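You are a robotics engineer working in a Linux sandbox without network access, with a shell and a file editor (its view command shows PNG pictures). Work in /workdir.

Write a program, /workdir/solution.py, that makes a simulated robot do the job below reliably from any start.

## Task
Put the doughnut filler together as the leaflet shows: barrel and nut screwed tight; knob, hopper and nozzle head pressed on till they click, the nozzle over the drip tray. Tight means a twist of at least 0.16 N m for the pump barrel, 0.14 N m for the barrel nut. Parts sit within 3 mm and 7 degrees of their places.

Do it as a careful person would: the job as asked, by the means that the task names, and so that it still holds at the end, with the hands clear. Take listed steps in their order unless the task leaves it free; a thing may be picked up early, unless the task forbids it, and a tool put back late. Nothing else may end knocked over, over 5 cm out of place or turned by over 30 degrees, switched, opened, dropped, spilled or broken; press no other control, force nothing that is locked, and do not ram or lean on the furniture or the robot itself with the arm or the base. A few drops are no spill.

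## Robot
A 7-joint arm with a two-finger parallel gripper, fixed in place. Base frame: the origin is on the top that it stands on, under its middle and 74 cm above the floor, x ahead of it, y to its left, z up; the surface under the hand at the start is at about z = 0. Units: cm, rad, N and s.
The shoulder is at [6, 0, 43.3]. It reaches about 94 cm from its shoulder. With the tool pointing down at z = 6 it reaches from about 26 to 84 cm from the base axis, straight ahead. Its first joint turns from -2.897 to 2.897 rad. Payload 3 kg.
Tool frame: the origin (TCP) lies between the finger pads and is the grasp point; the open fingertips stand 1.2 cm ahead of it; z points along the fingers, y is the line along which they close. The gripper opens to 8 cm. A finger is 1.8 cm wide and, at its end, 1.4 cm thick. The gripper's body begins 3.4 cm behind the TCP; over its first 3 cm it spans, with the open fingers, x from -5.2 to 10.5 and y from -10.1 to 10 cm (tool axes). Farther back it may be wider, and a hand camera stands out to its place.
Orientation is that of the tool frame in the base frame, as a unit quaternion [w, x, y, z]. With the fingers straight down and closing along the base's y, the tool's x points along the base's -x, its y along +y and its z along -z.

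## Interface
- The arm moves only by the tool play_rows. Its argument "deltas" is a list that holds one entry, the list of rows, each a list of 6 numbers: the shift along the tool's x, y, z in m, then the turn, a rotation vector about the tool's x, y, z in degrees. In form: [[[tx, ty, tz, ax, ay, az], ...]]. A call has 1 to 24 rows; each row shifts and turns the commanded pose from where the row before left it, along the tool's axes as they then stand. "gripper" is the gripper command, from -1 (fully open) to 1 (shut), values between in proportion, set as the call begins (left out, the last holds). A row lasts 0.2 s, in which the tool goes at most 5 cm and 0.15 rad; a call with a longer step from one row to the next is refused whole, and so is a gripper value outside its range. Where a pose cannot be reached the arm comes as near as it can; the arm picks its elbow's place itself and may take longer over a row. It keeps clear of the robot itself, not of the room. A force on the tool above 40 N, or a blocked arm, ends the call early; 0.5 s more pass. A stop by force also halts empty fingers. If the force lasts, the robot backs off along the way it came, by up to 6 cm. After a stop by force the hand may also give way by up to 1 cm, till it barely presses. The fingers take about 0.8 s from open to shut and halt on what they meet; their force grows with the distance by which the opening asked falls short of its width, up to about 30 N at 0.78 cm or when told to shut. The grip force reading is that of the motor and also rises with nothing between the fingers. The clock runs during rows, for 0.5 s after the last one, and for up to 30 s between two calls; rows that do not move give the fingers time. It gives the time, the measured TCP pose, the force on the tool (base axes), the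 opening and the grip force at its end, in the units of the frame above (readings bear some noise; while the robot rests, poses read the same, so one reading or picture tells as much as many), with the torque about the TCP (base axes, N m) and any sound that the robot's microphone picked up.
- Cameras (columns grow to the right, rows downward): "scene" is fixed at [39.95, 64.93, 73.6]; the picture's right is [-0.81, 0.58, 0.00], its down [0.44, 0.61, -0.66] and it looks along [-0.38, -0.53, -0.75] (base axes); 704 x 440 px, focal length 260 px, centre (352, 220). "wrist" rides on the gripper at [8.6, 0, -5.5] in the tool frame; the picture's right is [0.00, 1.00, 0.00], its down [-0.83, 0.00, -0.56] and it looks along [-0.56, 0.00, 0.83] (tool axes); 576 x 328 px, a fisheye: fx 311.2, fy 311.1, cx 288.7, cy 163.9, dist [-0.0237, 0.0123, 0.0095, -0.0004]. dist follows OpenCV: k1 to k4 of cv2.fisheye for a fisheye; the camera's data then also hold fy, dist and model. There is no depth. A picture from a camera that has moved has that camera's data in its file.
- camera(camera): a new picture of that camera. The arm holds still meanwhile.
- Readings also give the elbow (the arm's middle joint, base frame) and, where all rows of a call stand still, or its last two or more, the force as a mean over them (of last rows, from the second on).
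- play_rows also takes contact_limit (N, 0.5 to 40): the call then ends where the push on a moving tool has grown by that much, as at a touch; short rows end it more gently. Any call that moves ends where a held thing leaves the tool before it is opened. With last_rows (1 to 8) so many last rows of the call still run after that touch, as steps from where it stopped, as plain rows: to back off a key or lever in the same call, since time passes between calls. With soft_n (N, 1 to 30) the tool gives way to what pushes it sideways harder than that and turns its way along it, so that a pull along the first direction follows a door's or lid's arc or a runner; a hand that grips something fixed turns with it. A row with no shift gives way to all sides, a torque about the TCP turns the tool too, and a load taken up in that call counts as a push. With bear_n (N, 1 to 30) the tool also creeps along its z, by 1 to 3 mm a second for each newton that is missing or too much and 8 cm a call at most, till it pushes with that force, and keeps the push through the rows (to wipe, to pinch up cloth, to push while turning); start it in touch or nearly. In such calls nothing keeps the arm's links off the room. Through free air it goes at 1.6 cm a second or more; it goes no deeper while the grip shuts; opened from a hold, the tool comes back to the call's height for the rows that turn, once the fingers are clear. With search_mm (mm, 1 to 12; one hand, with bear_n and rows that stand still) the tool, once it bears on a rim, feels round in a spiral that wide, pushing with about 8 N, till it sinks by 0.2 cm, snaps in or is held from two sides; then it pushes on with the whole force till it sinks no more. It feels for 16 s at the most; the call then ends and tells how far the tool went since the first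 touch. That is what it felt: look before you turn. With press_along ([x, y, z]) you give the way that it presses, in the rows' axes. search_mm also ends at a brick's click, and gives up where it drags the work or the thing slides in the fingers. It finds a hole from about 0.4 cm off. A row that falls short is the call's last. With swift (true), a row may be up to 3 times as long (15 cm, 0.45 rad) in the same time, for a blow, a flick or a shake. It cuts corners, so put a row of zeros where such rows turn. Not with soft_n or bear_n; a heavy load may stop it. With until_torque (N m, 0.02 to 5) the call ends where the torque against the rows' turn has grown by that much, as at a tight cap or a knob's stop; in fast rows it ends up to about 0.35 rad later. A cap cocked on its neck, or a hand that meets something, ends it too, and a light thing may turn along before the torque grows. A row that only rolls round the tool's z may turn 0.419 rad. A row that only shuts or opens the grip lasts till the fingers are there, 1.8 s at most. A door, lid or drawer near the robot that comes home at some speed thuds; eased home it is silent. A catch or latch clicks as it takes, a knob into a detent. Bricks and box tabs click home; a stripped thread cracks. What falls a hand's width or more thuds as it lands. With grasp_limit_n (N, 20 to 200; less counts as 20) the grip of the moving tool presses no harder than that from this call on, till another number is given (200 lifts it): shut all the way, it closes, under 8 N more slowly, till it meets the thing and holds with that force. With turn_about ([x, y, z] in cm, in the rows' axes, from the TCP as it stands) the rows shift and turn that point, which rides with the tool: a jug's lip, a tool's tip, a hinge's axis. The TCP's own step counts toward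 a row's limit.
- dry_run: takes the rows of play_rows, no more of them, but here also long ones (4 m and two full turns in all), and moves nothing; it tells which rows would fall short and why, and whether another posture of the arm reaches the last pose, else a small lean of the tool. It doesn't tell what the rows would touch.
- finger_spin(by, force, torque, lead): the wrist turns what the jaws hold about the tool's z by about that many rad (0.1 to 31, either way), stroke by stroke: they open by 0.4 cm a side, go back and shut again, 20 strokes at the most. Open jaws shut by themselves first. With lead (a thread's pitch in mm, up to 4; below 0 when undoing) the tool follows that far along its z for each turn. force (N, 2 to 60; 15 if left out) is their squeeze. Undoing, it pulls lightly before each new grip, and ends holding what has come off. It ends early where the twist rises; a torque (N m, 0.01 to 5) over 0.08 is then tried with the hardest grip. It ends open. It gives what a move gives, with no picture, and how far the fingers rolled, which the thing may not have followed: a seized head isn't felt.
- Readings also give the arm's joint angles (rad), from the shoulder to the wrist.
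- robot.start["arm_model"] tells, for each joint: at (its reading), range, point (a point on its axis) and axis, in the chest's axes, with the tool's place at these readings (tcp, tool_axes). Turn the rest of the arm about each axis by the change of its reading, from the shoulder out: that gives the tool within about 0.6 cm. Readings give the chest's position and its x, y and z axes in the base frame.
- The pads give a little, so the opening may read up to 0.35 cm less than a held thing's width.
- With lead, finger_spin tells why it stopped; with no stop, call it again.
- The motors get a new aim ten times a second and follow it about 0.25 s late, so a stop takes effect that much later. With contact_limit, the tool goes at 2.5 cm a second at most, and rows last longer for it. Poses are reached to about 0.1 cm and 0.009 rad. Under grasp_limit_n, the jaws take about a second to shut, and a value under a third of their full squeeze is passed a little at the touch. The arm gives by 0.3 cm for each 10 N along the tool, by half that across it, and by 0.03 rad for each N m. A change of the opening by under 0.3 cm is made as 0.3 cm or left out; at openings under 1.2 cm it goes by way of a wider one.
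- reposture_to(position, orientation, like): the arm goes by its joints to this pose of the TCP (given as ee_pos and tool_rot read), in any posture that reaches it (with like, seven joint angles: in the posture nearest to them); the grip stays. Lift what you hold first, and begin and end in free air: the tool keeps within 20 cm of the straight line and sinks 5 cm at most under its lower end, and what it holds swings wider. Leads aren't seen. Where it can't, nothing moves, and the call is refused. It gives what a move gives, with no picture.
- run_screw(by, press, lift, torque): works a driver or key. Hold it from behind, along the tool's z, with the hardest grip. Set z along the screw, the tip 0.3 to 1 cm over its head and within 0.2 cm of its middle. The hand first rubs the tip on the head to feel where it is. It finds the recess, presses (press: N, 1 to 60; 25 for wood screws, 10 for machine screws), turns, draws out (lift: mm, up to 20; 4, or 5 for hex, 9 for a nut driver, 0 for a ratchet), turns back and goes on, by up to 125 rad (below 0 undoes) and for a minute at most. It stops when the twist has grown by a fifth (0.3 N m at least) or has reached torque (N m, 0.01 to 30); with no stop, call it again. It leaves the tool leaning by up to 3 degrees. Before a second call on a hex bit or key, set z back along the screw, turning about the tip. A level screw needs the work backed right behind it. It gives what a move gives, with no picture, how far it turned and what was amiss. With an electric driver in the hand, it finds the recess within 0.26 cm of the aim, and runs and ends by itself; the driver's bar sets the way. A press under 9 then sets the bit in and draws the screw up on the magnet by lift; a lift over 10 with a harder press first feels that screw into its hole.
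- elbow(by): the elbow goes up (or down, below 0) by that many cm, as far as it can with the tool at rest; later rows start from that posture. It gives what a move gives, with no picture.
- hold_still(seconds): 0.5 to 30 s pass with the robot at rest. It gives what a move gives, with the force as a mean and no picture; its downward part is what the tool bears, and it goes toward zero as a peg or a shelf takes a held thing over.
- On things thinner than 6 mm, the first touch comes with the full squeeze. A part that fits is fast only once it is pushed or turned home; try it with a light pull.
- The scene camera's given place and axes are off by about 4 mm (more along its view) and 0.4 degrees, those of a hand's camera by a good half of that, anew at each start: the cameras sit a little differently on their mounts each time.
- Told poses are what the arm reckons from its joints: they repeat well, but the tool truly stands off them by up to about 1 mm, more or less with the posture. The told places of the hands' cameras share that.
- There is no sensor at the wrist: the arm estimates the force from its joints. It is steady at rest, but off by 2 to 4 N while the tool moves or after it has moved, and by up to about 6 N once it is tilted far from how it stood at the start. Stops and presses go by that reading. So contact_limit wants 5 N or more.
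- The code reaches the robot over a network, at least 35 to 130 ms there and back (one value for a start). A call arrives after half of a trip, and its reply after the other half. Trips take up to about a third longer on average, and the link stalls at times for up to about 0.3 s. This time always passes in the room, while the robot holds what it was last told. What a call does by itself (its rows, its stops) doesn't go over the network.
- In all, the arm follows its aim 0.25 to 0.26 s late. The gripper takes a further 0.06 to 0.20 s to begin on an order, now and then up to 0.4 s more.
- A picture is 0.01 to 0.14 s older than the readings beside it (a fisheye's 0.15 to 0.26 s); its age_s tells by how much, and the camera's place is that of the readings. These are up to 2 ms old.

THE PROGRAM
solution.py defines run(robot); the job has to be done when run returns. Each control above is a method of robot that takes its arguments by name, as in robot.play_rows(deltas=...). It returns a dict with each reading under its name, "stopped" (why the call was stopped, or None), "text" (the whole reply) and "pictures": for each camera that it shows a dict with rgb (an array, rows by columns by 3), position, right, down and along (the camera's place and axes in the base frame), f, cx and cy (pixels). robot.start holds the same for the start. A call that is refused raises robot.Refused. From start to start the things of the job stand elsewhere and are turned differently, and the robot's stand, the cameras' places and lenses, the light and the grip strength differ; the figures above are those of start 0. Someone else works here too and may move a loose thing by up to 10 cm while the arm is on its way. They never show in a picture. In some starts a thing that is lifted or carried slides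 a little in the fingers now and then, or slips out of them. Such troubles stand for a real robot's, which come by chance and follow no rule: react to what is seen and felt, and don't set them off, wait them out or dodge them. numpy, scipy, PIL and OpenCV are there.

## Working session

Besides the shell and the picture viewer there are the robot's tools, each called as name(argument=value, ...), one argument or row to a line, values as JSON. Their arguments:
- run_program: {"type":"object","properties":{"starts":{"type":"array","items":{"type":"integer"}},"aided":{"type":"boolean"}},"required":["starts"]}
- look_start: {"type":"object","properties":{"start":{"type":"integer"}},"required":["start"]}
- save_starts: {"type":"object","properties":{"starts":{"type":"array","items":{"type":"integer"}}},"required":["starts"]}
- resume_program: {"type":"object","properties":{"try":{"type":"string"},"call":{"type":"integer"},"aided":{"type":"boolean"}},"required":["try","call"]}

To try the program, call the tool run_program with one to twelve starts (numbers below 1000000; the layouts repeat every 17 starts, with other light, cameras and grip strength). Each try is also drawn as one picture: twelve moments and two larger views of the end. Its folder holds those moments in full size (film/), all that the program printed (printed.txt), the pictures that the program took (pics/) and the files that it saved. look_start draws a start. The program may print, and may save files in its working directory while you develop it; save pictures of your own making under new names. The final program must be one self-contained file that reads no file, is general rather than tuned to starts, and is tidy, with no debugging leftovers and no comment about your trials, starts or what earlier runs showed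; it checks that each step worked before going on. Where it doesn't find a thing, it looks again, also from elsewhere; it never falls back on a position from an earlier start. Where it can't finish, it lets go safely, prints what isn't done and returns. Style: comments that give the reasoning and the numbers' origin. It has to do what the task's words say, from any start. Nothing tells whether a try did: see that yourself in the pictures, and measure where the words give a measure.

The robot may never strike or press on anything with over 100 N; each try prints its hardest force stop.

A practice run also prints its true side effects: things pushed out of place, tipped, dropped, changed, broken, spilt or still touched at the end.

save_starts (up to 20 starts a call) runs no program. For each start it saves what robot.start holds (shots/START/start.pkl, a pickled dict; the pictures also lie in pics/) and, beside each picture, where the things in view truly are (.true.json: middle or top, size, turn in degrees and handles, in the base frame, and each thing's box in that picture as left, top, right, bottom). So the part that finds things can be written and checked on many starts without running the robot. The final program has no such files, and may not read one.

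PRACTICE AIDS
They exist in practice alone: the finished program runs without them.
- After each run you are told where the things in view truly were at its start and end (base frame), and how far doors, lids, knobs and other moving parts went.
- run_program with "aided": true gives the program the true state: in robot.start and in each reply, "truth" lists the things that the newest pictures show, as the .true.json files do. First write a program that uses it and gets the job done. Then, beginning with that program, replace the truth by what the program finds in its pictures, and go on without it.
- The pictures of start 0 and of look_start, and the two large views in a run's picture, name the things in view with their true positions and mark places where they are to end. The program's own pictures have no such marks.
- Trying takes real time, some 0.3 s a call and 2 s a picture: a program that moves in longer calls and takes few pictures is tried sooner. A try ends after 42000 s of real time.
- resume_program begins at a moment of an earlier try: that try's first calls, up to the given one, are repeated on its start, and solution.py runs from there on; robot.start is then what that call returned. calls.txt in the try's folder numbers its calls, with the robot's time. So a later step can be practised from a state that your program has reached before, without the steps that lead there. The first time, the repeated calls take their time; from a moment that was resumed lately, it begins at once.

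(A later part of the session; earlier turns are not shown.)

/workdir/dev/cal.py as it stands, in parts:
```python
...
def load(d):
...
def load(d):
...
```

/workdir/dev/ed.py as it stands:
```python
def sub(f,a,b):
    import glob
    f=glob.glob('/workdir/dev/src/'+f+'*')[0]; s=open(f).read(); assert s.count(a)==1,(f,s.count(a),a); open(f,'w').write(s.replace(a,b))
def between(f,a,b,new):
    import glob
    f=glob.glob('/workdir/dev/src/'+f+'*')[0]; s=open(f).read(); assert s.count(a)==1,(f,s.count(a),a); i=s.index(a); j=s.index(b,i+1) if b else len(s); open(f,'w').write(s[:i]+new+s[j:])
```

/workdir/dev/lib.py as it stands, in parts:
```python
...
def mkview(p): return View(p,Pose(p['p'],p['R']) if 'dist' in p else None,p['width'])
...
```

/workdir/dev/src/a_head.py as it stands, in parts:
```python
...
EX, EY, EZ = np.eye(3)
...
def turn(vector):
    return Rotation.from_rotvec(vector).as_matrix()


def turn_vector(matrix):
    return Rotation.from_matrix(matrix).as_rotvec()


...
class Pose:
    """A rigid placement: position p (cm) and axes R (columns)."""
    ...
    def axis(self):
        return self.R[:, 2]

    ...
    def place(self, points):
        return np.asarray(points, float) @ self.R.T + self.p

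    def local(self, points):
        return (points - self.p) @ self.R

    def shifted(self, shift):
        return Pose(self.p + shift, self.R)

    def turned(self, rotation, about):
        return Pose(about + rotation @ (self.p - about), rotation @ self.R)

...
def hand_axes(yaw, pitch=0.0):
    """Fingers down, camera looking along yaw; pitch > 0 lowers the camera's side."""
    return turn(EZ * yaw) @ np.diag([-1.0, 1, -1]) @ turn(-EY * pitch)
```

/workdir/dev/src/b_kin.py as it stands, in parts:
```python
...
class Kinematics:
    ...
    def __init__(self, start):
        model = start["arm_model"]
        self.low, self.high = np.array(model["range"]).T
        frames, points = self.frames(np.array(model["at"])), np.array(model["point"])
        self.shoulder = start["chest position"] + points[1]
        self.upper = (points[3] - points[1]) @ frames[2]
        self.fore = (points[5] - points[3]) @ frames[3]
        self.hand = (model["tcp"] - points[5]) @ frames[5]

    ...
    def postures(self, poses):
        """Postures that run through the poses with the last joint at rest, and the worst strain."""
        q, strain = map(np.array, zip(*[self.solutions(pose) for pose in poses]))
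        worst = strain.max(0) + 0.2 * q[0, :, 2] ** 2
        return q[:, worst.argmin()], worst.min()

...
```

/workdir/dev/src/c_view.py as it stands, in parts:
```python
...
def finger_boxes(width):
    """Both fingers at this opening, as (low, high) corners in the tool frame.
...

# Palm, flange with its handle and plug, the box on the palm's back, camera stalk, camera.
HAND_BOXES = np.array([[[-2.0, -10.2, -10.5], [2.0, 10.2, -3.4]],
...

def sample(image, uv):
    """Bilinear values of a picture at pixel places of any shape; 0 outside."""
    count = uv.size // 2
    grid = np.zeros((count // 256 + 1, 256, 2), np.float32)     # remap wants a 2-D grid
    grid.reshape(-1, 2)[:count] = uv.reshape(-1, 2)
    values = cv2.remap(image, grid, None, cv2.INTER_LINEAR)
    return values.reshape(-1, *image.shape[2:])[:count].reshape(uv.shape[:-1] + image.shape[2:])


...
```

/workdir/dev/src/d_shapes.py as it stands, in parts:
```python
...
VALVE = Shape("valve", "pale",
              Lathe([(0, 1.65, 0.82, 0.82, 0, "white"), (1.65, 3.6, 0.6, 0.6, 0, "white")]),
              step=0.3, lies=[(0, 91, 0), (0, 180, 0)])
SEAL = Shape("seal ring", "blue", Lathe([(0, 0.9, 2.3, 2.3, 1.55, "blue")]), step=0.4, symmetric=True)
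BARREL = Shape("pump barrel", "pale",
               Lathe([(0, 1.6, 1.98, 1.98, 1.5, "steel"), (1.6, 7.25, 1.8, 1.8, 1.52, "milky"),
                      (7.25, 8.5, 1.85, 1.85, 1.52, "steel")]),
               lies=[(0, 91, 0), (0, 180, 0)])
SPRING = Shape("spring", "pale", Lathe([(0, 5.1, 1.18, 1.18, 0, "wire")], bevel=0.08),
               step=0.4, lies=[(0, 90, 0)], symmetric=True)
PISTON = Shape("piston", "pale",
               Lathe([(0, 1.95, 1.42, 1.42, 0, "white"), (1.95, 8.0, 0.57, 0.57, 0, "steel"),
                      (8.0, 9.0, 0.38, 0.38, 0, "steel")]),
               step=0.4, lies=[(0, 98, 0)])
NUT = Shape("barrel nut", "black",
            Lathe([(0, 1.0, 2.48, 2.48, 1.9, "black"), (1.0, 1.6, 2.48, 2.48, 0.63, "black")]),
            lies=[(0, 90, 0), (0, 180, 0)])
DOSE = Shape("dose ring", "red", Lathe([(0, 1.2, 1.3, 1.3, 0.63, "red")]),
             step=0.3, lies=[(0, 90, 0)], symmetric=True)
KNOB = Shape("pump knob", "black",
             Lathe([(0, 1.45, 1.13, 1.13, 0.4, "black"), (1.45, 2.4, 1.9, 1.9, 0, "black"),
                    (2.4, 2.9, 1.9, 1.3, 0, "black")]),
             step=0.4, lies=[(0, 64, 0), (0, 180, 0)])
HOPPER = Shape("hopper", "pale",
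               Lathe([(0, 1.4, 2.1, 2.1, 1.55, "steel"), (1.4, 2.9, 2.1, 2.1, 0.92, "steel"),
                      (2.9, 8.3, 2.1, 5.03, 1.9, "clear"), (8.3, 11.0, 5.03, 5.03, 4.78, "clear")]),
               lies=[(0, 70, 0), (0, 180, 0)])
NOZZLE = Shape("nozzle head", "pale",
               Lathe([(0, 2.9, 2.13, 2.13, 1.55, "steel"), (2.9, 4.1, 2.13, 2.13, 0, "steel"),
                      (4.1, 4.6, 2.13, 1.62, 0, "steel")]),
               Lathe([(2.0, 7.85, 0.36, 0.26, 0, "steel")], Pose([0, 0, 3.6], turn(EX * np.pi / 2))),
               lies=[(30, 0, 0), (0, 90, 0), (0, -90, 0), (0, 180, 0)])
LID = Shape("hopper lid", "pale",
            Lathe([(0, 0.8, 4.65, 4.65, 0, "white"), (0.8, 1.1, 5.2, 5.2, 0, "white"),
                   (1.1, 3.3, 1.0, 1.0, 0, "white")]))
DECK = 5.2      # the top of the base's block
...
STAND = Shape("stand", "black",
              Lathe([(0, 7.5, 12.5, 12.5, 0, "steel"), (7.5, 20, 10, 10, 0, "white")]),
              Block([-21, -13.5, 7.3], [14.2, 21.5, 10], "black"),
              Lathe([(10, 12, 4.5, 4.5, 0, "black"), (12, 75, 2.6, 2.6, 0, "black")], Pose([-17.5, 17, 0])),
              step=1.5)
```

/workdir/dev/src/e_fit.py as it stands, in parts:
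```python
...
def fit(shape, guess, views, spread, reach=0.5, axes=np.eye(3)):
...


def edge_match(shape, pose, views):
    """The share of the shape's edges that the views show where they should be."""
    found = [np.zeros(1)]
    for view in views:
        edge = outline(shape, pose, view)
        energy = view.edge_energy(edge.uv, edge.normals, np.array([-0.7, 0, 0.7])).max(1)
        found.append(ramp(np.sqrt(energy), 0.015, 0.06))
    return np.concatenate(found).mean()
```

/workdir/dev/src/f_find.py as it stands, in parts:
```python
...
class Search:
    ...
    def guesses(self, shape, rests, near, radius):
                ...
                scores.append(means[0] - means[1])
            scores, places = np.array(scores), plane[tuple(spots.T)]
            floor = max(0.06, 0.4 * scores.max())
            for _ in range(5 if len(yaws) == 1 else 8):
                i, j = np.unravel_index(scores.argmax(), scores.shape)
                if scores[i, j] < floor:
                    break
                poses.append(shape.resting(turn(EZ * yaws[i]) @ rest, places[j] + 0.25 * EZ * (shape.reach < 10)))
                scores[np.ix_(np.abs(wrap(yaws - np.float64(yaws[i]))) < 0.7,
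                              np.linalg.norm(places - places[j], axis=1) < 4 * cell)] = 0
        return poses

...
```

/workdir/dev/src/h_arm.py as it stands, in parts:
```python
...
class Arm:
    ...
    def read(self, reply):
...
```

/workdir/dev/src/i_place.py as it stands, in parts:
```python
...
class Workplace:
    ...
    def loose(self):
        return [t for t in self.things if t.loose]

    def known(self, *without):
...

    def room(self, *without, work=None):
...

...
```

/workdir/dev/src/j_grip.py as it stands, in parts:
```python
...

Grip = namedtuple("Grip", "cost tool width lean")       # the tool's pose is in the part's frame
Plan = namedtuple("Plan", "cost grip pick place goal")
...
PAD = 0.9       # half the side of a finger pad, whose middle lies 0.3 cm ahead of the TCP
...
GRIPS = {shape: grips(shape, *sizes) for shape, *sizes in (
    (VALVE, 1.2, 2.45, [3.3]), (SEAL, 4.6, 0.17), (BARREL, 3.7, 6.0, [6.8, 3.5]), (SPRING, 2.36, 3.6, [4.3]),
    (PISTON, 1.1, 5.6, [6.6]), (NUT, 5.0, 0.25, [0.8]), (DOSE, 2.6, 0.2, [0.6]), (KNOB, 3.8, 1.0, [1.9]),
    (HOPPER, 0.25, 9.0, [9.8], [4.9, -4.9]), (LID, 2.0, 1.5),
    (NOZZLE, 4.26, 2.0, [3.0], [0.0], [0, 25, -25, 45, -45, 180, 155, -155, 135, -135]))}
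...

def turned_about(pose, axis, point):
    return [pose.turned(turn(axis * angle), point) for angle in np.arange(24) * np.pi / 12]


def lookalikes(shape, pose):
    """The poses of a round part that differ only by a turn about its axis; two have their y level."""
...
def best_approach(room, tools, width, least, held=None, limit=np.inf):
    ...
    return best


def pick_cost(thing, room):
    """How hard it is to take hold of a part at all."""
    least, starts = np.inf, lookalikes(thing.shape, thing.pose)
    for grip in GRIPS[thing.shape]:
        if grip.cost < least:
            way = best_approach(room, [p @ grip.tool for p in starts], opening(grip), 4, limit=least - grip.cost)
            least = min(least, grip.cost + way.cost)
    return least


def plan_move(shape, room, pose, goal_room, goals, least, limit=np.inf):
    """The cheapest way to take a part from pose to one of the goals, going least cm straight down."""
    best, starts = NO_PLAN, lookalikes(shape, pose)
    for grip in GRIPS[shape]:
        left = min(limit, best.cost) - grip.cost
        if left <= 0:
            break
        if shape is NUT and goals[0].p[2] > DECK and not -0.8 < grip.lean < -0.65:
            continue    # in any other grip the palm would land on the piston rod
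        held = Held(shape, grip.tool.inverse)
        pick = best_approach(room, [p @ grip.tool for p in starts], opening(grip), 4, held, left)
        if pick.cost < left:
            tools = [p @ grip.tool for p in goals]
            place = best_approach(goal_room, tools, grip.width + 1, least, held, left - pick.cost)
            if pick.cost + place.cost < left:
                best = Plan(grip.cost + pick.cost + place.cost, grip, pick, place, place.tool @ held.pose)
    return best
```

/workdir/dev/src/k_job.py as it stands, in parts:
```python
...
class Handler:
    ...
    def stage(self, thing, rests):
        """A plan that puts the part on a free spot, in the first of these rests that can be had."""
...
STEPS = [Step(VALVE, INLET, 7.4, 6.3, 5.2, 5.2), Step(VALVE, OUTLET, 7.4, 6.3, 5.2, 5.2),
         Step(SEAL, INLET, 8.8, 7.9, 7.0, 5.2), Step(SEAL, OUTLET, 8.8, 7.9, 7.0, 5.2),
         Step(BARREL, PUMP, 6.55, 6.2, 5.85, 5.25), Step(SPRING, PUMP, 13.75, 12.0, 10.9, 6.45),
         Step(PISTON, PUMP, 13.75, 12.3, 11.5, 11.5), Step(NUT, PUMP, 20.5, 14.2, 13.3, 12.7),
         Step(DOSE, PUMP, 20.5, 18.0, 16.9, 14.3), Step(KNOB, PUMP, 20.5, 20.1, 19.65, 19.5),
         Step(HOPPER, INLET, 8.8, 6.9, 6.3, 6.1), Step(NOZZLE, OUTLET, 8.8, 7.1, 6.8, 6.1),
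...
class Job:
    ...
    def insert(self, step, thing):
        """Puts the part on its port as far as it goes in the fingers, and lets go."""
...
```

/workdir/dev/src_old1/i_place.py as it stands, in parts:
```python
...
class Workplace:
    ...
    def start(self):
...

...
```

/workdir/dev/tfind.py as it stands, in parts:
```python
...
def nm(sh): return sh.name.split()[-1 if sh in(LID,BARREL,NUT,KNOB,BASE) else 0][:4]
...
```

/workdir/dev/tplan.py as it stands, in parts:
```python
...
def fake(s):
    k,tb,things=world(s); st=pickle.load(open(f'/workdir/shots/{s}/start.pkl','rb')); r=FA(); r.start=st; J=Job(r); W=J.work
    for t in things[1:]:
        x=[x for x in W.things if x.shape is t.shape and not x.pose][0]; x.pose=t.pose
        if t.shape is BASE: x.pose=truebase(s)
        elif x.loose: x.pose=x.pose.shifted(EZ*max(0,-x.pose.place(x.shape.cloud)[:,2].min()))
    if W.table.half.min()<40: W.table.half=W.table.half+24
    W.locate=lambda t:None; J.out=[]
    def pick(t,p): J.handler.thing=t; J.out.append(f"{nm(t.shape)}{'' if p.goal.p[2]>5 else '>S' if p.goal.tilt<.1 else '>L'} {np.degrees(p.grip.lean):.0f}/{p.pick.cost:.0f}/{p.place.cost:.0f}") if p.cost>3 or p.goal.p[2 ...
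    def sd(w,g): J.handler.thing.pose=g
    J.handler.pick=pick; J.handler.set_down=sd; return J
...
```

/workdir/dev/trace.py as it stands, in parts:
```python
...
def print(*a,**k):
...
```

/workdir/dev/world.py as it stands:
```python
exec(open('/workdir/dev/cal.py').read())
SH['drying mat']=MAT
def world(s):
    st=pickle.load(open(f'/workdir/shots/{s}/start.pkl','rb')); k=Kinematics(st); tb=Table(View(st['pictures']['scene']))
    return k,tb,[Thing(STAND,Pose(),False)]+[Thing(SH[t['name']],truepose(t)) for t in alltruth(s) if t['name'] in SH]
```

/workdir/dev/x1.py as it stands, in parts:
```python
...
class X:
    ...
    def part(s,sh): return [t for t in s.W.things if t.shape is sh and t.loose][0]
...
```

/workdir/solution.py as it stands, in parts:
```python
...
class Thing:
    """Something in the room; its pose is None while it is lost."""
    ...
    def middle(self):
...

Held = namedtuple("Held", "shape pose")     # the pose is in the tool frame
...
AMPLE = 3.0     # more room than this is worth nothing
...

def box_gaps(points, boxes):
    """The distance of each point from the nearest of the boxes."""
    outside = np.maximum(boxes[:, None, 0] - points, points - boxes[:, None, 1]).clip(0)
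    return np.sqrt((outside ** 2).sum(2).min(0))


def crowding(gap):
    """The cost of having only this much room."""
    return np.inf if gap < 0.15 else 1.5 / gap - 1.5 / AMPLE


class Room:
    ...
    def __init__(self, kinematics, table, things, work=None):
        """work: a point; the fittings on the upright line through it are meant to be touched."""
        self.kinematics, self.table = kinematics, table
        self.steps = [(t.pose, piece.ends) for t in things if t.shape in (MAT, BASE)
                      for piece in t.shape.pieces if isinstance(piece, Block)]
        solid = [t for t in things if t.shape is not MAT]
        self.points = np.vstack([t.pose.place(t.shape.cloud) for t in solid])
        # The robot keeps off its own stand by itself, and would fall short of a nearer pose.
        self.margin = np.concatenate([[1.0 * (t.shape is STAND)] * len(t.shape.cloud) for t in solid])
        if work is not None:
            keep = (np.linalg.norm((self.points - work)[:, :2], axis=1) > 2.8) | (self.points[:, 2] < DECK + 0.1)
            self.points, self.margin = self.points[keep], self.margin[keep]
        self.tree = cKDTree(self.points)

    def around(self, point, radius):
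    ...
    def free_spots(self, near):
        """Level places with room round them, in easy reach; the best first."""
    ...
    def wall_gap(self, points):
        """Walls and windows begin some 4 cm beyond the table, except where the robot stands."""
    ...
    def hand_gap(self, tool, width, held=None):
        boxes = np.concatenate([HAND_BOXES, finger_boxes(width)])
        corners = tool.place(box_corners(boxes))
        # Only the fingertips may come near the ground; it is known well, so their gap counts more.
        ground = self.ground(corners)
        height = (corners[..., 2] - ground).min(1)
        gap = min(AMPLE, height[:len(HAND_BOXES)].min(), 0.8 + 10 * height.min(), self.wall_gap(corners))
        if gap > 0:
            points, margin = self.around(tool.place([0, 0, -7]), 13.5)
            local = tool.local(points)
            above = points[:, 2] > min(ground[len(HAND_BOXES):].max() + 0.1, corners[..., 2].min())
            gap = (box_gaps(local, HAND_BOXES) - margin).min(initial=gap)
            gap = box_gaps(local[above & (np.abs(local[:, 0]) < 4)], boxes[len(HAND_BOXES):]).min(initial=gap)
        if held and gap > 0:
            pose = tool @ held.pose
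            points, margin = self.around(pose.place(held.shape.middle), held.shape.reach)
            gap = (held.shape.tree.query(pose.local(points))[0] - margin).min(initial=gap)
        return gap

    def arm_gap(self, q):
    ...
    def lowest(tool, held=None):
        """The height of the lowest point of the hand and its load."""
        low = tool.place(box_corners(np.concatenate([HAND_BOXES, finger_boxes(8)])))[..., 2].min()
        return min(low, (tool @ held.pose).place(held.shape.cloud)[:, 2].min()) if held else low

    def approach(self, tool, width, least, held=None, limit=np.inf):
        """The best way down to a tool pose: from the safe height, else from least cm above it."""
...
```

```bash
cd /workdir && cat > /tmp/t.py <<'E'
exec(open('/workdir/dev/tplan.py').read().split("if __name__=='__main__':\n  for s in map")[0])
for s,sh,near in ((0,DOSE,(16,9)),(5,DOSE,(17,14)),(6,SEAL,(17,11)),(9,SEAL,(-6,30)),(16,SEAL,(-5,25))):
    J=fake(s); W=J.work; W.table.half+=30; t=min([t for t in W.loose() if t.shape is sh],key=lambda t:np.linalg.norm(t.middle[:2]-near)); R=W.room(t); K=J.arm.kinematics
    print(s,nm(sh),[(nm(o.shape),(o.middle[:2]).round().astype(int).tolist()) for o in W.known(t) if np.linalg.norm((o.middle-t.middle)[:2])<22 and o.shape is not STAND])
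    for lean in (-70,-60,-50,-40,-30,30,40,50,60):
        l=np.radians(lean); o=[]
        for yaw in range(0,360,5):
            tool=Pose(t.pose.p+EZ*(.2+PAD*(np.cos(l)+abs(np.sin(l)))),hand_axes(np.radians(yaw),l))@Pose([0,0,-.3])
            q,st=K.postures([tool,tool.shifted(EZ*2)])
            if st<np.inf: o.append((round(min(R.hand_gap(tool,GRIPS[sh][0].width+1.2),R.arm_gap(q[0])),1),yaw,round(R.hand_gap(tool,GRIPS[sh][0].width+1.2),1),round(R.arm_gap(q[0]),1),round(st,1)))
        if o: b=max(o,key=lambda x:min(x[0],1)-.1*x[4]); print('  ',lean,len(o),'yaw %d hand %.1f arm %.1f strain %.1f'%b[1:],end=';')
    print()
print(K.low,K.high,K.upper,K.fore,K.hand)
E
python3 /tmp/t.py
```

```text
0 dose [('base', [30, 13])]
   -70 72 yaw 75 hand -20.8 arm -0.0 strain 0.0;   -60 72 yaw 55 hand -9.9 arm 1.4 strain 0.0;   -50 72 yaw 60 hand -1.0 arm 1.9 strain 0.0;   -40 72 yaw 0 hand -1.0 arm 3.0 strain 0.3;   -30 72 yaw 5 hand -1.0 arm 3.0 strain 0.6;   30 72 yaw 255 hand -1.0 arm -0.2 strain 0.6;   40 72 yaw 255 hand -19.0 arm -0.6 strain 0.3;   50 72 yaw 255 hand -38.8 arm -0.7 strain 0.0;   60 72 yaw 250 hand -57.4 arm 0.7 strain 0.0;
5 dose [('base', [32, 20]), ('pist', [28, 1])]
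   -70 72 yaw 5 hand -20.8 arm -3.3 strain 0.0;   -60 72 yaw 5 hand -9.9 arm -0.6 strain 0.0;   -50 72 yaw 15 hand 0.0 arm 2.1 strain 0.0;   -40 72 yaw 35 hand -0.5 arm 3.0 strain 0.0;   -30 66 yaw 20 hand -1.0 arm 3.0 strain 0.2;   30 66 yaw 250 hand -1.0 arm 1.1 strain 0.2;   40 72 yaw 250 hand -19.0 arm 1.2 strain 0.0;   50 72 yaw 245 hand -38.8 arm 2.6 strain 0.0;   60 72 yaw 240 hand -57.4 arm 2.6 strain 0.0;
6 seal [('seal', [6, 28]), ('nozz', [35, 18])]
   -70 72 yaw 0 hand -15.3 arm -0.7 strain 0.0;   -60 72 yaw 0 hand -4.4 arm 0.7 strain 0.0;   -50 72 yaw 10 hand 0.6 arm 2.1 strain 0.0;   -40 72 yaw 0 hand -0.4 arm 3.0 strain 0.2;   -30 69 yaw 5 hand -0.9 arm 3.0 strain 0.5;   30 69 yaw 180 hand -0.4 arm 3.0 strain 0.9;   40 72 yaw 195 hand -13.5 arm 3.0 strain 0.2;   50 72 yaw 190 hand -33.3 arm 2.1 strain 0.0;   60 72 yaw 180 hand -51.9 arm 0.7 strain 0.0;
9 seal [('dryi', [6, 28]), ('seal', [-1, 39])]
   -70 72 yaw 105 hand -15.7 arm 2.0 strain 0.0;   -60 72 yaw 100 hand -4.8 arm 3.0 strain 0.0;   -50 72 yaw 100 hand 0.6 arm 2.6 strain 0.0;   -40 66 yaw 70 hand 1.1 arm 3.0 strain 0.0;   -30 68 yaw 75 hand 1.4 arm 3.0 strain 0.0;   30 68 yaw 270 hand 0.6 arm 2.2 strain 0.0;   40 66 yaw 270 hand -13.8 arm 3.0 strain 0.0;   50 72 yaw 270 hand -33.7 arm 3.0 strain 0.0;   60 72 yaw 275 hand -52.2 arm 3.0 strain 0.0;
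16 seal [('seal', [10, 26])]
   -70 72 yaw 65 hand -20.3 arm -4.1 strain 0.0;   -60 72 yaw 65 hand -9.4 arm 0.3 strain 0.0;   -50 72 yaw 70 hand 0.1 arm 3.0 strain 0.0;   -40 67 yaw 80 hand -0.4 arm 3.0 strain 0.0;   -30 65 yaw 85 hand -1.0 arm 2.4 strain 0.0;   30 65 yaw 270 hand -0.1 arm 1.3 strain 0.0;   40 67 yaw 255 hand -18.5 arm 3.0 strain 0.0;   50 72 yaw 250 hand -38.3 arm 3.0 strain 0.0;   60 72 yaw 245 hand -56.9 arm 0.3 strain 0.0;
[-2.862 -1.728 -2.862  0.105 -2.862 -0.576 -3.648] [2.862 1.728 2.862 3.037 2.862 3.124 2.077] [ 8.252  0.004 31.602] [-8.242 -0.006 38.402] [-8.802  0.002 20.694]
```

```bash
cd /workdir && cat > /tmp/t.py <<'E'
exec(open('/workdir/dev/tplan.py').read().split("if __name__=='__main__':\n  for s in map")[0])
for s,sh,near in ((0,DOSE,(16,9)),(5,DOSE,(17,14)),(6,SEAL,(17,11)),(16,SEAL,(-5,25)),(4,SEAL,(10,25))):
    J=fake(s); W=J.work; W.table.half+=30; t=min([t for t in W.loose() if t.shape is sh],key=lambda t:np.linalg.norm(t.middle[:2]-near)); R=W.room(t); K=J.arm.kinematics; w=GRIPS[sh][0].width
    print(s,nm(sh),end=': ')
    for back,side in ((0,0),(.5,0),(0,1),(.5,1)):
      o=[]
      for lean,yaw,sg in product((-50,-46,-43,-40,-30,-20,10,20,25),range(0,360,5),(1,-1)[:1+side]):
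            l=np.radians(lean); W_=8 if side else w+1.4
            tool=Pose(t.pose.p,turn(EZ*np.radians(yaw)))@Pose([-np.sign(l)*back,sg*side*(3.5-w/2),.2+PAD*(np.cos(l)+abs(np.sin(l)))],hand_axes(0,l))@Pose([0,0,-.3])
            g=R.hand_gap(tool,W_)
            if g>-.5:
              q,st=K.postures([tool,tool.shifted(EZ*2)])
              if st<2: o.append((min(g,R.arm_gap(q[0])),lean,yaw,min(R.hand_gap(tool.shifted(EZ*k),W_) for k in range(8)),min(R.hand_gap(tool@Pose([0,0,-k]),W_) for k in range(8))))
      if o: print(f'[b{back} s{side}]','%.1f l%d y%d up%.1f ax%.1f'%max(o),end='; ')
    print()
for s,sh,near in ((14,BARREL,(18,-10)),(12,VALVE,(23,36)),(16,VALVE,(43,-5))):
    J=fake(s); W=J.work; W.table.half+=30; t=min([t for t in W.loose() if t.shape is sh],key=lambda t:np.linalg.norm(t.middle[:2]-near)); R=W.room(t)
    print(s,nm(sh),t.pose.axis,'in base',W.base.pose.local(t.middle),t.pose.axis@W.base.pose.R,[(nm(o.shape),(o.middle[:2]-t.middle[:2]).round().astype(int).tolist()) for o in W.known(t) if np.linalg.norm((o.middle-t.middle)[:2])<20 and o.shape is not STAND])
E
python3 /tmp/t.py
```

```text
0 dose: [b0 s0] -0.0 l20 y170 up-1.0 ax-1.7; [b0.5 s0] -0.0 l20 y170 up-1.0 ax-11.1; [b0 s1] -0.0 l20 y175 up-1.0 ax-1.0; [b0.5 s1] -0.0 l20 y175 up-1.0 ax-11.1; 
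5 dose: [b0 s0] 0.0 l-46 y35 up-1.0 ax0.0; [b0.5 s0] 0.0 l-46 y40 up-1.0 ax0.0; [b0 s1] 0.0 l-40 y335 up-0.2 ax0.0; [b0.5 s1] 0.0 l-40 y30 up-0.4 ax0.0; 
6 seal: [b0 s0] 0.6 l-50 y350 up0.6 ax0.6; [b0.5 s0] 0.7 l-46 y0 up0.7 ax0.7; [b0 s1] 0.6 l-50 y350 up0.6 ax0.6; [b0.5 s1] 0.8 l-46 y340 up0.4 ax0.8; 
16 seal: [b0 s0] 0.5 l-46 y90 up0.5 ax0.5; [b0.5 s0] 0.6 l-46 y100 up0.6 ax0.6; [b0 s1] 0.6 l-46 y110 up0.5 ax0.6; [b0.5 s1] 0.6 l-43 y65 up0.0 ax0.6; 
4 seal: [b0 s0] 0.8 l-43 y95 up0.8 ax0.8; [b0.5 s0] 0.9 l-43 y110 up0.9 ax0.9; [b0 s1] 0.9 l-43 y110 up0.9 ax0.9; [b0.5 s1] 1.0 l-40 y55 up1.0 ax1.0; 
14 barr [ 0.515  0.857 -0.017] in base [ 20.718 -26.092   1.992] [-0.242  0.97  -0.017] [('dose', [17, 9]), ('valv', [-1, 18])]
12 valv [-0.559 -0.829  0.   ] in base [-16.247   9.194   0.806] [ 0.174 -0.985  0.   ] [('base', [5, -18]), ('dryi', [-19, 0]), ('seal', [-10, -5]), ('nozz', [-9, 10]), ('knob', [8, 3])]
16 valv [0.777 0.629 0.   ] in base [16.359 -2.826  0.806] [0.035 0.999 0.   ] [('base', [-9, 14]), ('dryi', [17, -5]), ('barr', [9, -4]), ('dose', [-3, -12]), ('knob', [-18, 1]), ('spri', [14, 11])]
```

```bash
cd /workdir && python3 - <<'E'
import sys; sys.path.insert(0,'dev')
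from ed import *
between('c_','# Palm, flange','def sample','''# Palm, flange with its handle and plug, the box on the palm's back, and the camera's stalk.
HAND_BOXES = np.array([[[-2.0, -10.2, -10.5], [2.0, 10.2, -3.4]],
                       [[-2.6, -10.2, -15.5], [2.6, 9.5, -10.5]],
                       [[-5.2, -1.9, -7.4], [-2.0, 1.9, -3.7]],
                       [[2.0, -0.6, -10.0], [7.2, 0.6, -6.5]]])
LENS = Pose([8.6, 0, -5.5], turn(-EY * 0.593))      # from the data sheet
CAMERA_BOX = np.array([[[-1.5, -1.4, -2.5], [1.5, 1.4, 0.1]]])      # seen from the lens
CORNERS = np.indices((2, 2, 2)).reshape(3, -1).T


def box_corners(boxes):
    return boxes[:, None, 0] + CORNERS * (boxes[:, 1] - boxes[:, 0])[:, None]


def box_gaps(points, boxes):
    """The distance of each point from the nearest of the boxes."""
    outside = np.maximum(boxes[:, None, 0] - points, points - boxes[:, None, 1]).clip(0)
    return np.sqrt((outside ** 2).sum(2).min(0))


def body_gaps(points):
    """The distances of points in the tool frame from the hand without its fingers."""
    return np.minimum(box_gaps(points, HAND_BOXES), box_gaps(LENS.local(points), CAMERA_BOX))


BODY_CORNERS = np.vstack([*box_corners(HAND_BOXES), *LENS.place(box_corners(CAMERA_BOX))])


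''')
between('g_','def box_gaps','def crowding','')
between('g_','''        boxes = np.concatenate([HAND_BOXES, finger_boxes(width)])''','''        if held and gap > 0''','''        fingers = finger_boxes(width)
        corners = tool.place(np.vstack([BODY_CORNERS, *box_corners(fingers)]))
        body, tips = slice(len(BODY_CORNERS)), slice(len(BODY_CORNERS), None)
        # Only the fingertips may come near the ground; it is known well, so their gap counts more.
        ground = self.ground(corners)
        height = corners[:, 2] - ground
        gap = min(AMPLE, height[body].min(), 0.8 + 10 * height[tips].min(), self.wall_gap(corners))
        if gap > 0:
            points, margin = self.around(tool.place([0, 0, -7]), 13.5)
            local = tool.local(points)
            above = points[:, 2] > min(ground[tips].max() + 0.1, corners[:, 2].min())
            gap = (body_gaps(local) - margin).min(initial=gap)
            gap = box_gaps(local[above & (np.abs(local[:, 0]) < 4)], fingers).min(initial=gap)
''')
sub('g_','''low = tool.place(box_corners(np.concatenate([HAND_BOXES, finger_boxes(8)])))[..., 2].min()''','''low = tool.place(np.vstack([BODY_CORNERS, *box_corners(finger_boxes(8))]))[:, 2].min()''')
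between('j_','Grip = namedtuple','def turned_about','''# The tool's pose is in the part's frame; jaws set askew turn a lying part into line as they shut.
Grip = namedtuple("Grip", "cost tool width lean skew")
Plan = namedtuple("Plan", "cost grip pick place goal")
NO_PLAN = Plan(np.inf, None, None, None, None)
PAD = 0.9       # half the side of a finger pad, whose middle lies 0.3 cm ahead of the TCP


def grips(shape, width, tips, sides=(), off_axis=(0.0,), yaws=(0,)):
    """Grips across a part, from above with the fingertips down at the height tips.

    A fallen part is taken at one of the heights sides, by a hand that leans further from its axis.
    """
    leans = [(2.5 * abs(lean), lean, 0.0, tips + PAD * (np.cos(lean) + abs(np.sin(lean))), 0.0)
             for lean in np.radians([0, 10, -10, 20, -20, 30, -30, -35, -40, -46])]
    # Gripping with the pads' far corners keeps them off the table beside a thin part.
    leans += [(1 + 2.5 * abs(lean) + back + rank + 8 * abs(skew), lean, np.sign(lean) * back, height, skew)
              for lean in np.radians([35, 43, 50, 58, 70, 90, -58, -70, -90, 110, -110, 135, -135, 180])
              for rank, height in enumerate(sides) for back in (0.0, 0.6) for skew in (0.0, 0.7, -0.7)]
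    found = []
    for (cost, lean, back, height, skew), offset, yaw in product(leans, off_axis, np.radians(yaws)):
        tool = Pose(R=turn(EZ * yaw)) @ Pose([-back, offset, height], hand_axes(0, lean)) @ Pose([0, 0, -0.3])
        if body_gaps(tool.local(shape.cloud)).min() > 0.25 and (not skew or shape.height > 2 * width > 1):
            found.append(Grip(cost, tool, width, lean, skew))
    return sorted(found, key=lambda grip: grip.cost)


GRIPS = {shape: grips(shape, *sizes) for shape, *sizes in (
    (VALVE, 1.2, 2.45, [3.3]), (SEAL, 4.6, 0.17), (BARREL, 3.7, 6.0, [6.8, 3.5]), (SPRING, 2.36, 3.6, [4.3]),
    (PISTON, 1.1, 5.6, [6.6]), (NUT, 5.0, 0.25, [0.8]), (DOSE, 2.6, 0.2, [0.6]), (KNOB, 3.8, 1.0, [1.9]),
    (HOPPER, 0.25, 9.0, [9.8], [4.9, -4.9]), (LID, 2.0, 1.5),
    (NOZZLE, 4.26, 2.0, [3.0], [0.0], [0, 25, -25, 45, -45, 180, 155, -155, 135, -135]))}


def opening(grip):
    return min(8.0, grip.width / np.cos(grip.skew) + 2 * PAD * abs(np.tan(grip.skew)) + 1.8)


''')
between('j_','def pick_cost','def plan_move','''def pick_approach(shape, room, poses, grip, limit):
    tools = [pose @ grip.tool for pose in poses]
    if grip.skew:
        tools = [tool.turned(turn(EZ * grip.skew), tool.p) for tool in tools if abs(tool.R[2, 1]) < 0.1]
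    return best_approach(room, tools, opening(grip), 4, Held(shape, grip.tool.inverse), limit)


def pick_cost(thing, room):
    """How hard it is to take hold of a part at all."""
    least, starts = np.inf, lookalikes(thing.shape, thing.pose)
    for grip in GRIPS[thing.shape]:
        if grip.cost < least:
            least = min(least, grip.cost + pick_approach(thing.shape, room, starts, grip, least - grip.cost).cost)
    return least


''')
sub('j_','''best_approach(room, [p @ grip.tool for p in starts], opening(grip), 4, held, left)''','''pick_approach(shape, room, starts, grip, left)''')
sub('j_','not -0.8 < grip.lean','not -0.85 < grip.lean')
s=open('dev/tplan.py').read().replace("W.table.half+24","W.table.half+50"); open('dev/tplan.py','w').write(s)
import pickle
print({round(pickle.load(open(f'shots/{s}/start.pkl','rb'))['chest position'][2]) for s in range(34)})
E
bash tp
```

```text
{43}
0 17s //, barr 58/1/1, str24/0, dose FAIL there is , nozz>S 20/1/0
1 8s //, barr>S 50/0/0, str25/0, knob>S 20/3/0
2 16s //, barr>L 90/1/0, barr>S -70/0/0, str25/0, knob>S 0/2/0, nozz>S -40/1/0
3 7s //, barr>S 50/1/0, str25/0
4 12s //, valv 58/0/0, barr>S 58/0/1, str25/0
5 13s dose>S -40/8/1, //, barr>S -58/2/1, str25/0
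6 11s //, valv -70/1/0, seal>S -40/4/1, barr>S -70/0/0, str24/0
7 5s //, barr>S -58/1/0, str25/0
8 12s //, barr>S 50/0/0, str25/0
9 7s //, seal FAIL there is , barr>S 50/1/0, str25/0
10 14s //, barr>L -110/0/0, barr>S -70/1/0, str25/0, knob>S -46/3/1
11 14s //, barr>S -70/1/0, str25/0
12 15s //, valv>L 90/7/0, valv 58/0/0, barr>L -135/1/0, barr>S 50/1/0, pist>S -70/2/0, str24/0
13 8s //, barr>S 50/1/0, pist>S -46/1/0, str25/0
14 15s //, valv>S -46/3/0, barr>S 43/2/0, str25/0, nozz>S -30/1/0
15 11s //, barr>S 50/0/0, spri>S 43/2/1, str23/0
16 10s //, valv FAIL there is , seal -46/2/0, barr>S 50/1/0, str24/0
```

```bash
cd /workdir && cat > /tmp/t.py <<'E'
exec(open('/workdir/dev/tplan.py').read().split("if __name__=='__main__':\n  for s in map")[0])
def terms(R,tool,w):
    f=finger_boxes(w); c=tool.place(BODY_CORNERS); c2=tool.place(np.vstack(box_corners(f))); P,m=R.around(tool.place([0,0,-7]),13.5); l=tool.local(P)
    return np.array([(c[:,2]-R.ground(c)).min(),.8+10*(c2[:,2]-R.ground(c2)).min(),*[(box_gaps(l,HAND_BOXES[i:i+1])-m).min() for i in range(4)],(box_gaps(LENS.local(l),CAMERA_BOX)-m).min(),box_gaps(l,f).min()])
J=fake(0); W=J.work; t=[t for t in W.loose() if t.shape is DOSE][0]; R=W.room(t)
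print('bodyz tipz palm flange box stalk cam fingers')
for back,tips,side in ((0,.2,0),(.5,.2,0),(0,.55,0),(.5,.5,0),(0,.2,2),(0,.5,2)):
    o=[]
    for lean,yaw,sg in product((-46,-43,-40,-37,-35,-32,-30),range(-60,61,5),(1,-1)):
        l=np.radians(lean); tool=Pose(t.pose.p,turn(EZ*np.radians(yaw)))@Pose([back,side*sg,tips+PAD*(np.cos(l)+abs(np.sin(l)))],hand_axes(0,l))@Pose([0,0,-.3]); x=terms(R,tool,4+2*side); o.append((round(x.min(),2),lean,yaw,x.round(1).tolist()))
    print(back,tips,side,*max(o))
for s,near in ((16,(43,-5)),(12,(23,36))):
    J=fake(s); W=J.work; t=min([t for t in W.loose() if t.shape is VALVE],key=lambda t:np.linalg.norm(t.middle[:2]-near)); R=W.room(t)
    o=[]
    for g in GRIPS[VALVE]:
        for p in lookalikes(VALVE,t.pose)[::12]:
            T=p@g.tool; T=T.turned(turn(EZ*g.skew),T.p)
            if T.axis[2]<-.3: x=terms(R,T,opening(g)); o.append((round(x.min(),2),round(np.degrees(g.lean)),g.skew,round(R.approach(T,opening(g),4).cost,1),x.round(1).tolist()))
    for x in sorted(o)[::-1][:3]: print(s,*x)
E
python3 /tmp/t.py
```

```text
bodyz tipz palm flange box stalk cam fingers
0 0.2 0 0.1 -37 5 [0.3, 2.8, 1.6, 5.0, 0.4, 0.3, 0.1, 2.9]
0.5 0.2 0 0.13 -37 5 [0.3, 2.8, 1.3, 4.9, 0.4, 0.6, 0.1, 2.5]
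0 0.55 0 0.45 -37 5 [0.7, 6.3, 1.4, 5.1, 0.7, 0.6, 0.4, 3.1]
0.5 0.5 0 0.43 -37 5 [0.6, 5.8, 1.6, 5.1, 0.6, 0.8, 0.4, 2.7]
0 0.2 2 0.13 -37 15 [0.3, 2.8, 0.5, 3.8, 0.3, 0.6, 0.1, 1.6]
0 0.5 2 0.42 -37 -10 [0.6, 5.8, 1.0, 4.5, 0.6, 0.8, 0.4, 2.2]
16 -5.94 90 0.0 inf [-0.1, -5.9, 0.0, 4.8, 2.2, 5.6, 5.6, 0.0]
16 -5.94 -90 0.0 inf [-0.1, -5.9, 0.0, 4.8, 3.4, 4.6, 3.4, 0.0]
16 -8.48 110 0.0 inf [2.6, -8.5, 0.2, 6.7, 2.3, 4.6, 4.3, 0.0]
12 0.21 90 0.7 6.9 [0.2, 0.9, 1.2, 6.4, 0.2, 6.1, 3.7, 1.1]
12 0.0 -90 0.7 inf [1.1, 0.9, 1.2, 6.4, 5.2, 0.9, 0.0, 1.1]
12 0.0 -135 0.7 inf [0.1, 2.1, 0.0, 2.3, 3.7, 6.4, 5.5, 0.9]
```

```bash
cd /workdir && python3 - <<'E'
import sys; sys.path.insert(0,'dev')
from ed import *
sub('j_','"cost tool width lean skew"','"cost tool width opening lean skew"')
between('j_','''    leans = [(2.5''','GRIPS =','''    # Each: cost, lean, shift of the pads away from the axis, their height, skew.
    holds = [(2.5 * abs(lean) + 6 * up, lean, 0.0, tips + up + PAD * (np.cos(lean) + abs(np.sin(lean))), 0.0)
             for lean in np.radians([0, 10, -10, 20, -20, 30, -30, -37, -41, -46]) for up in (0.0, 0.35)]
    # Gripping with the pads' far corners keeps them off the table beside a thin part.
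    holds += [(1 + 2.5 * abs(lean) + back + rank + 8 * abs(skew), lean, np.sign(lean) * back, height, skew)
              for lean in np.radians([35, 43, 50, 58, 70, 90, -58, -70, -90, 110, -110, 122, -122, 135, -135, 180])
              for rank, height in enumerate(sides) for back in (0.0, 0.6)
              for skew in ((0.0, 0.7, -0.7) if shape.height > 2 * width > 1 else (0.0,))]
    found = []
    for (cost, lean, back, height, skew), offset, yaw in product(holds, off_axis, np.radians(yaws)):
        tool = Pose(R=turn(EZ * yaw)) @ Pose([-back, offset, height], hand_axes(0, lean)) @ Pose([0, 0, -0.3])
        if body_gaps(tool.local(shape.cloud)).min() > 0.25:
            span = width / np.cos(skew) + 2 * PAD * abs(np.tan(skew))
            found += [Grip(cost + extra, tool, width, min(8.0, span + spare), lean, skew)
                      for spare, extra in ((1.8, 0.0), (0.9, 2.0))]
    return sorted(found, key=lambda grip: grip.cost)


''')
between('j_','def opening','def turned_about','')
sub('j_','opening(grip)','grip.opening'); sub('k_','opening(grip)','grip.opening')
sub('j_','not -0.85 < grip.lean < -0.65','not -0.85 < grip.lean < -0.7')
E
bash tp
```

```text
0 23s dose>S -37/6/0, //, barr 58/1/1, str24/0, nozz>S 20/1/0
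1 8s //, barr>S 50/0/0, str25/0, knob>S 20/3/0
2 18s //, barr>L 90/1/0, barr>S -70/0/0, str25/0, knob>S 0/2/0, nozz>S -41/1/0
3 7s //, barr>S 50/1/0, str25/0
4 13s //, valv 58/0/0, barr>S 58/0/1, str25/0
5 16s dose>S -37/4/0, //, barr>S -58/2/1, str25/0
6 13s //, valv -70/1/0, seal>S -41/3/1, barr>S -70/0/0, str24/0
7 5s //, barr>S -58/1/0, str25/0
8 12s //, barr>S 50/0/0, str25/0
9 8s //, seal>S 10/3/0, barr>S 50/1/0, str25/0
10 21s //, barr>L -110/0/0, barr>S -70/1/0, str25/0, knob>S -46/3/1
11 15s //, barr>S -70/1/0, str25/0
12 19s //, valv>L -110/2/0, valv -70/1/0, barr>L -135/1/0, barr>S 50/1/0, pist>S -70/2/0, str24/0
13 9s //, barr>S 50/1/0, pist>S -46/1/0, str25/0
14 20s //, valv>S -46/3/0, barr>S 43/2/0, str25/0, nozz>S -30/1/0
15 11s //, barr>S 50/0/0, spri>S 43/2/1, str23/0
16 15s //, valv FAIL there is , seal>S -41/3/2, barr>S 50/1/0, str24/0
```

```bash
cd /workdir && python3 - <<'E'
s=open('/tmp/t.py').read()
i=s.index("J=fake(0)"); j=s.index("for s,near in")
s=s[:i]+s[j:].replace("opening(g)","g.opening").replace(",(12,(23,36))",",").replace("[:3]","[:4]")+"print(pick_cost(t,R),J.handler.stage(t,VALVE.rests[1:]).cost,list(islice(R.free_spots(t.middle),3)))"
exec(s)
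E
```

```text
16 -0.09 90 0.0 inf [-0.1, 0.9, 0.0, 4.8, 2.2, 5.6, 5.6, 0.3]
16 -0.09 -90 0.0 inf [-0.1, 0.9, 0.0, 4.8, 3.4, 4.6, 3.4, 0.3]
16 -1.68 110 0.0 inf [2.6, -1.7, 0.2, 6.7, 2.3, 4.6, 4.3, 0.0]
16 -1.68 70 0.0 inf [-1.0, -1.7, 0.0, 3.3, 2.2, 4.8, 7.5, 0.2]
inf inf [array([-10.,  40.,   0.]), array([-18.,  36.,   0.]), array([52., 40.,  0.])]
```

```bash
cd /workdir && python3 - <<'E'
import sys; sys.path.insert(0,'dev')
from ed import *
sub('j_','def grips(shape, width, tips,','def grips(shape, tips,')
sub('j_','if shape.height > 2 * width > 1 else','if shape in (VALVE, BARREL, SPRING, PISTON) else')
sub('j_','''        if body_gaps(tool.local(shape.cloud)).min() > 0.25:
''','''        points = tool.local(shape.cloud)
        between = points[(np.abs(points - [0, 0, 0.3]) < [PAD, 3, PAD]).all(1), 1]
        if len(between) and body_gaps(points).min() > 0.25:
            width = max(np.ptp(between), 0.3)       # the hopper's wall is 3 mm thick
''')
between('j_','GRIPS =','def turned_about','''GRIPS = {shape: grips(shape, *heights) for shape, *heights in (
    (VALVE, 2.45, [3.3, 0.8]), (SEAL, 0.17, [0.45]), (BARREL, 6.0, [6.8, 3.5]), (SPRING, 3.6, [4.3, 2.5]),
    (PISTON, 5.6, [6.6, 4.0]), (NUT, 0.25, [0.8]), (DOSE, 0.2, [0.6]), (KNOB, 1.0, [1.9]),
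    (HOPPER, 9.0, [9.8], [4.9, -4.9]), (LID, 1.5),
    (NOZZLE, 2.0, [3.0], [0.0], [0, 25, -25, 45, -45, 180, 155, -155, 135, -135]))}


def goes_on(shape, grip):
    """Whether a part held so can go onto the filler."""
    if shape is NUT:        # in any other grip the palm would land on the piston rod
        return -0.85 < grip.lean < -0.7
    return shape not in (VALVE, SPRING) or grip.tool.p[2] > 3       # their lower ends go into holes


''')
sub('j_','''        if shape is NUT and goals[0].p[2] > DECK and not -0.85 < grip.lean < -0.7:
            continue    # in any other grip the palm would land on the piston rod
''','''        if goal_room.work is not None and not goes_on(shape, grip):
            continue
''')
sub('g_','''        self.kinematics, self.table = kinematics, table
''','''        self.kinematics, self.table, self.work = kinematics, table, work
''')
E
python3 dev/tplan.py 16 12
cat > dev/rec.py <<'E'
exec(open('/workdir/dev/tfind.py').read().split("if __name__")[0])
SH['stand']=STAND
def pics(d): return pickle.load(open(glob.glob('/workdir/runs/'+d)[0]+'/pics.pkl','rb'))
def vw(p):
    v=mkview(p); v.camera=v.camera@Pose(*p['mount']); return v
def things(p): return [Thing(SH[n],q and Pose(*q),l) for n,q,l in p['things']]
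def cen(sh,pose): return pose.place((sh.cloud.min(0)+sh.cloud.max(0))/2)
def tru(p,sh,pose):
    o=[t for t in p['truth'] or [] if t['name']==sh.name]
    return min(o,key=lambda t:np.linalg.norm(cen(sh,pose)-t['centre'])) if o else None
E
cat > /tmp/t.py <<'E'
exec(open('/workdir/dev/rec.py').read()); np.set_printoptions(precision=2)
print({nm(s):sorted({round(g.width,1) for g in G}) for s,G in GRIPS.items()}.__repr__().replace('np.float64',''))
for d in ('020_start0','020_start3','020_start4'):
    P=pics(d)
    for i,p in enumerate(P):
        if p['tag']=='in_hand' and P[i-1]['tag']=='in_hand':
            o=[]
            for q in (P[i-1],p):
                sh=SH[q['held'][0]]; T=Pose(q['p'],q['R']); g=T@Pose(*q['held'][1:]); v=vw(q); f=fit(sh,g,[v],[.3,.05,.3,.005,.05,.005],.6,T.R); t=tru(q,sh,g)
                o.append((T.local(cen(sh,f)),turn_vector(T.R.T@f.R@g.R.T@T.R)[1],edge_match(sh,f,[v]),T.local(np.array(t['centre'])) if t else np.zeros(3),t and t['tilt']))
            a,b=o; print(d[-1],i,nm(sh),(b[0]-a[0])[::2],f'{np.degrees(b[1]-a[1]):.0f} m{a[2]:.2f} {b[2]:.2f} T',(b[3]-a[3])[::2].round(1),b[4])
E
python3 /tmp/t.py
```

```text
16 16s //, valv>L 90/8/0, valv 58/2/0, seal>S -41/3/2, barr>S 50/1/0, str24/0
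12 21s //, valv>L -90/1/0, valv 58/0/0, barr>L -135/1/0, barr>S 50/1/0, pist>S -70/2/0, str24/0
{'valv': [(1.2), (1.6)], 'seal': [(4.6)], 'barr': [(3.6), (3.7)], 'spri': [(2.4)], 'pist': [(1.1)], 'nut': [(5.0)], 'dose': [(2.6)], 'knob': [(3.8)], 'hopp': [0.3], 'lid': [(2.0)], 'nozz': [(4.3), (4.5), (4.9), (5.1)]}
0 29 valv [-0.29  0.18] 5 m0.86 0.74 T [-0.1 -0.1] 0
0 37 valv [-0.31  0.2 ] 4 m0.90 0.84 T [-0.1 -0.1] 0
0 45 seal [-0.06  0.2 ] -0 m0.98 0.88 T [0.1 0.2] 0
0 54 seal [-0.08  0.27] -0 m0.97 0.95 T [-0.   0.3] 0
0 63 barr [-0.17  0.23] -5 m0.83 0.79 T [-0.2  0.2] 4
0 70 barr [-0.36  0.7 ] 4 m0.78 0.86 T [-0.   0.1] 0
0 79 spri [-0.53  0.5 ] 1 m0.86 0.80 T [-0. -0.] 0
0 87 pist [ 0.18 -0.02] 1 m0.99 0.85 T [-0.  0.] 0
0 95 nut [0.04 0.04] 2 m0.89 0.91 T [ 0. -0.] 0
0 96 nut [ 0.06 -0.05] -2 m0.91 0.93 T [-0.  0.] 0
0 103 nut [-0.    0.01] 2 m0.87 0.90 T [-0.1 -0. ] 0
3 28 valv [-0.18  0.13] 3 m0.81 0.79 T [-0. -0.] 0
3 36 valv [-0.07  0.17] 2 m0.89 0.79 T [0.1 0.1] 0
3 44 seal [-0.04  0.14] -1 m0.96 0.91 T [-0.1  0.2] 0
3 53 seal [0.13 0.02] -2 m0.97 0.24 T [17.9  4.7] 0
3 62 barr [ 0.13 -0.13] -3 m0.80 0.78 T [0.  0.1] 0
3 69 barr [0.02 0.51] 8 m0.73 0.76 T [0.  0.1] 0
3 78 spri [ 0.04 -0.23] -4 m0.89 0.76 T [-0.1  0. ] 0
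3 86 pist [0.09 0.03] 0 m0.93 0.93 T [-0.1 -0.1] 0
3 94 nut [0.07 0.5 ] -1 m0.93 0.96 T [0.  0.6] 0
3 95 nut [-0.02  0.06] 0 m0.96 0.96 T [-0.  0.] 0
3 102 nut [ 0.09 -0.17] -1 m0.95 0.95 T [-0.  0.] 0
3 103 nut [-0.07  0.13] 0 m0.95 0.96 T [ 0.  -0.1] 0
3 110 nut [ 0.08 -0.16] -1 m0.98 0.97 T [0. 0.] 0
3 111 nut [-0.1   0.08] 0 m0.97 0.99 T [-0.1 -0.1] 0
3 118 nut [ 0.08 -0.18] -1 m0.97 0.96 T [-0. -0.] 0
3 119 nut [-0.01  0.35] 0 m0.96 0.96 T [0.2 0.2] 0
4 35 valv [0.22 0.32] 4 m0.52 0.78 T [0.  0.5] 0
4 43 valv [-0.04  0.24] -3 m0.86 0.68 T [-0.  0.] 1
4 51 seal [ 0.89 -0.12] 1 m1.00 0.12 T [51.4 46.7] 0
4 75 seal [0.04 0.05] 0 m1.00 0.93 T [-0.  0.] 0
```

```bash
cd /workdir && python3 - <<'E'
import sys; sys.path.insert(0,'dev')
from ed import *
sub('e_','''    return np.concatenate(found).mean()
''','''    return np.concatenate(found).mean()


def fit_height(shape, pose, views, low, high):
    """How well the views show a shape on the upright line through pose, and how far above pose."""
    rises = sorted(np.arange(low, high + 0.05, 0.1), key=lambda z: -edge_match(shape, pose.shifted(EZ * z), views))
    fits = [fit(shape, pose.shifted(EZ * z), views, [0.015, 0.015, 0.2, 0.003, 0.003, 0.02], 0.25)
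            for z in [0.0, *rises[:4]]]
    return max((edge_match(shape, f, views), f.p[2] - pose.p[2]) for f in fits)
''')
E
cat > /tmp/t.py <<'E'
exec(open('/workdir/dev/rec.py').read()); np.set_printoptions(precision=2)
for d in sys.argv[1:]:
    P=pics(d); a=[];b=[]
    for i,p in enumerate(P):
        if p['tag']=='in_hand' and P[i-1]['tag']=='in_hand' and P[i-2]['tag']!='in_hand':
            sh=SH[p['held'][0]]; g=Pose(p['p'],p['R'])@Pose(*p['held'][1:]); m,z=fit_height(sh,g,[vw(p)],-1.5,.2); t=tru(p,sh,g)
            a.append(f"{nm(sh)} {m*100:.0f} {z*10:.1f}/{(t['centre'][2]-cen(sh,g)[2])*10:.0f}")
        if p['tag']=='fit_part':
            st=STEPS[p['step']]; T=things(p); sh=st.shape; g=T[2].pose@Pose([*st.port[:2],st.seat]); v=vw(p); v.screens=[T[2]]+[t for t in T[5:] if not t.loose]; m,z=fit_height(sh,g,[v],-.2,st.clear-st.seat+.2); t=tru(p,sh,g)
            b.append(f"{nm(sh)} {m*100:.0f} {z*10:.1f}/{(t['centre'][2]-cen(sh,g)[2])*10:.0f}" if t else f'{nm(sh)} {m:.2f} {z:.2f}')
            st=STEPS[p['step']+1]
            if st.port is STEPS[p['step']].port: b.append('(no %s %.2f %.1f)'%(nm(st.shape),*fit_height(st.shape,T[2].pose@Pose([*st.port[:2],st.seat]),[v],-.2,st.clear-st.seat+.2)))
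    print('H',' | '.join(a)); print('S',' | '.join(b))
E
python3 /tmp/t.py 020_start0 020_start3 020_start4
```

```text
H valv 71 2.2/1 | valv 81 4.1/1 | seal 83 -0.3/-2 | seal 88 -1.0/-2 | barr 63 0.1/-0 | barr 85 2.0/-1 | spri 82 -1.9/0 | pist 86 0.8/-0 | nut 91 0.5/0 | nut 89 1.7/-0
S valv 69 -0.8/0 | valv 98 -1.7/0 | seal 93 17.5/18 | seal 94 2.5/1 | seal 100 17.7/18 | seal 98 1.0/1 | barr 86 8.5/6 | (no spri 0.69 3.4) | barr 89 -0.3/0 | (no spri 0.41 0.2) | spri 75 12.0/0 | (no pist 0.48 1.5) | pist 80 1.0/0 | (no nut 0.27 5.2) | nut 86 6.5/6 | (no dose 0.27 4.9) | nut 87 0.8/0 | (no dose 0.25 5.9)
H valv 78 2.2/0 | valv 63 -0.4/-1 | seal 81 0.2/-1 | seal 27 3.4/-48 | barr 78 0.2/-1 | barr 75 1.1/-0 | spri 79 0.0/-0 | pist 92 -0.3/0 | nut 94 -4.7/-6 | nut 92 2.1/-0 | nut 93 1.8/-0 | nut 89 2.4/0
S valv 78 -0.9/0 | valv 94 0.1/0 | seal 98 16.3/17 | seal 98 -0.4/1 | seal 37 13.0/1 | seal 33 12.0/1 | barr 82 6.4/6 | (no spri 0.35 7.1) | barr 86 -0.9/0 | (no spri 0.35 1.7) | spri 61 15.3/0 | (no pist 0.48 0.3) | pist 86 0.2/0 | (no nut 0.28 3.1)
H valv 76 -3.0/-5 | valv 63 -1.0/-1 | seal 7 -6.8/-25 | seal 90 -0.7/-0
S valv 87 0.9/0 | valv 94 1.2/0 | seal 100 19.1/16 | seal 96 -0.3/1
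```

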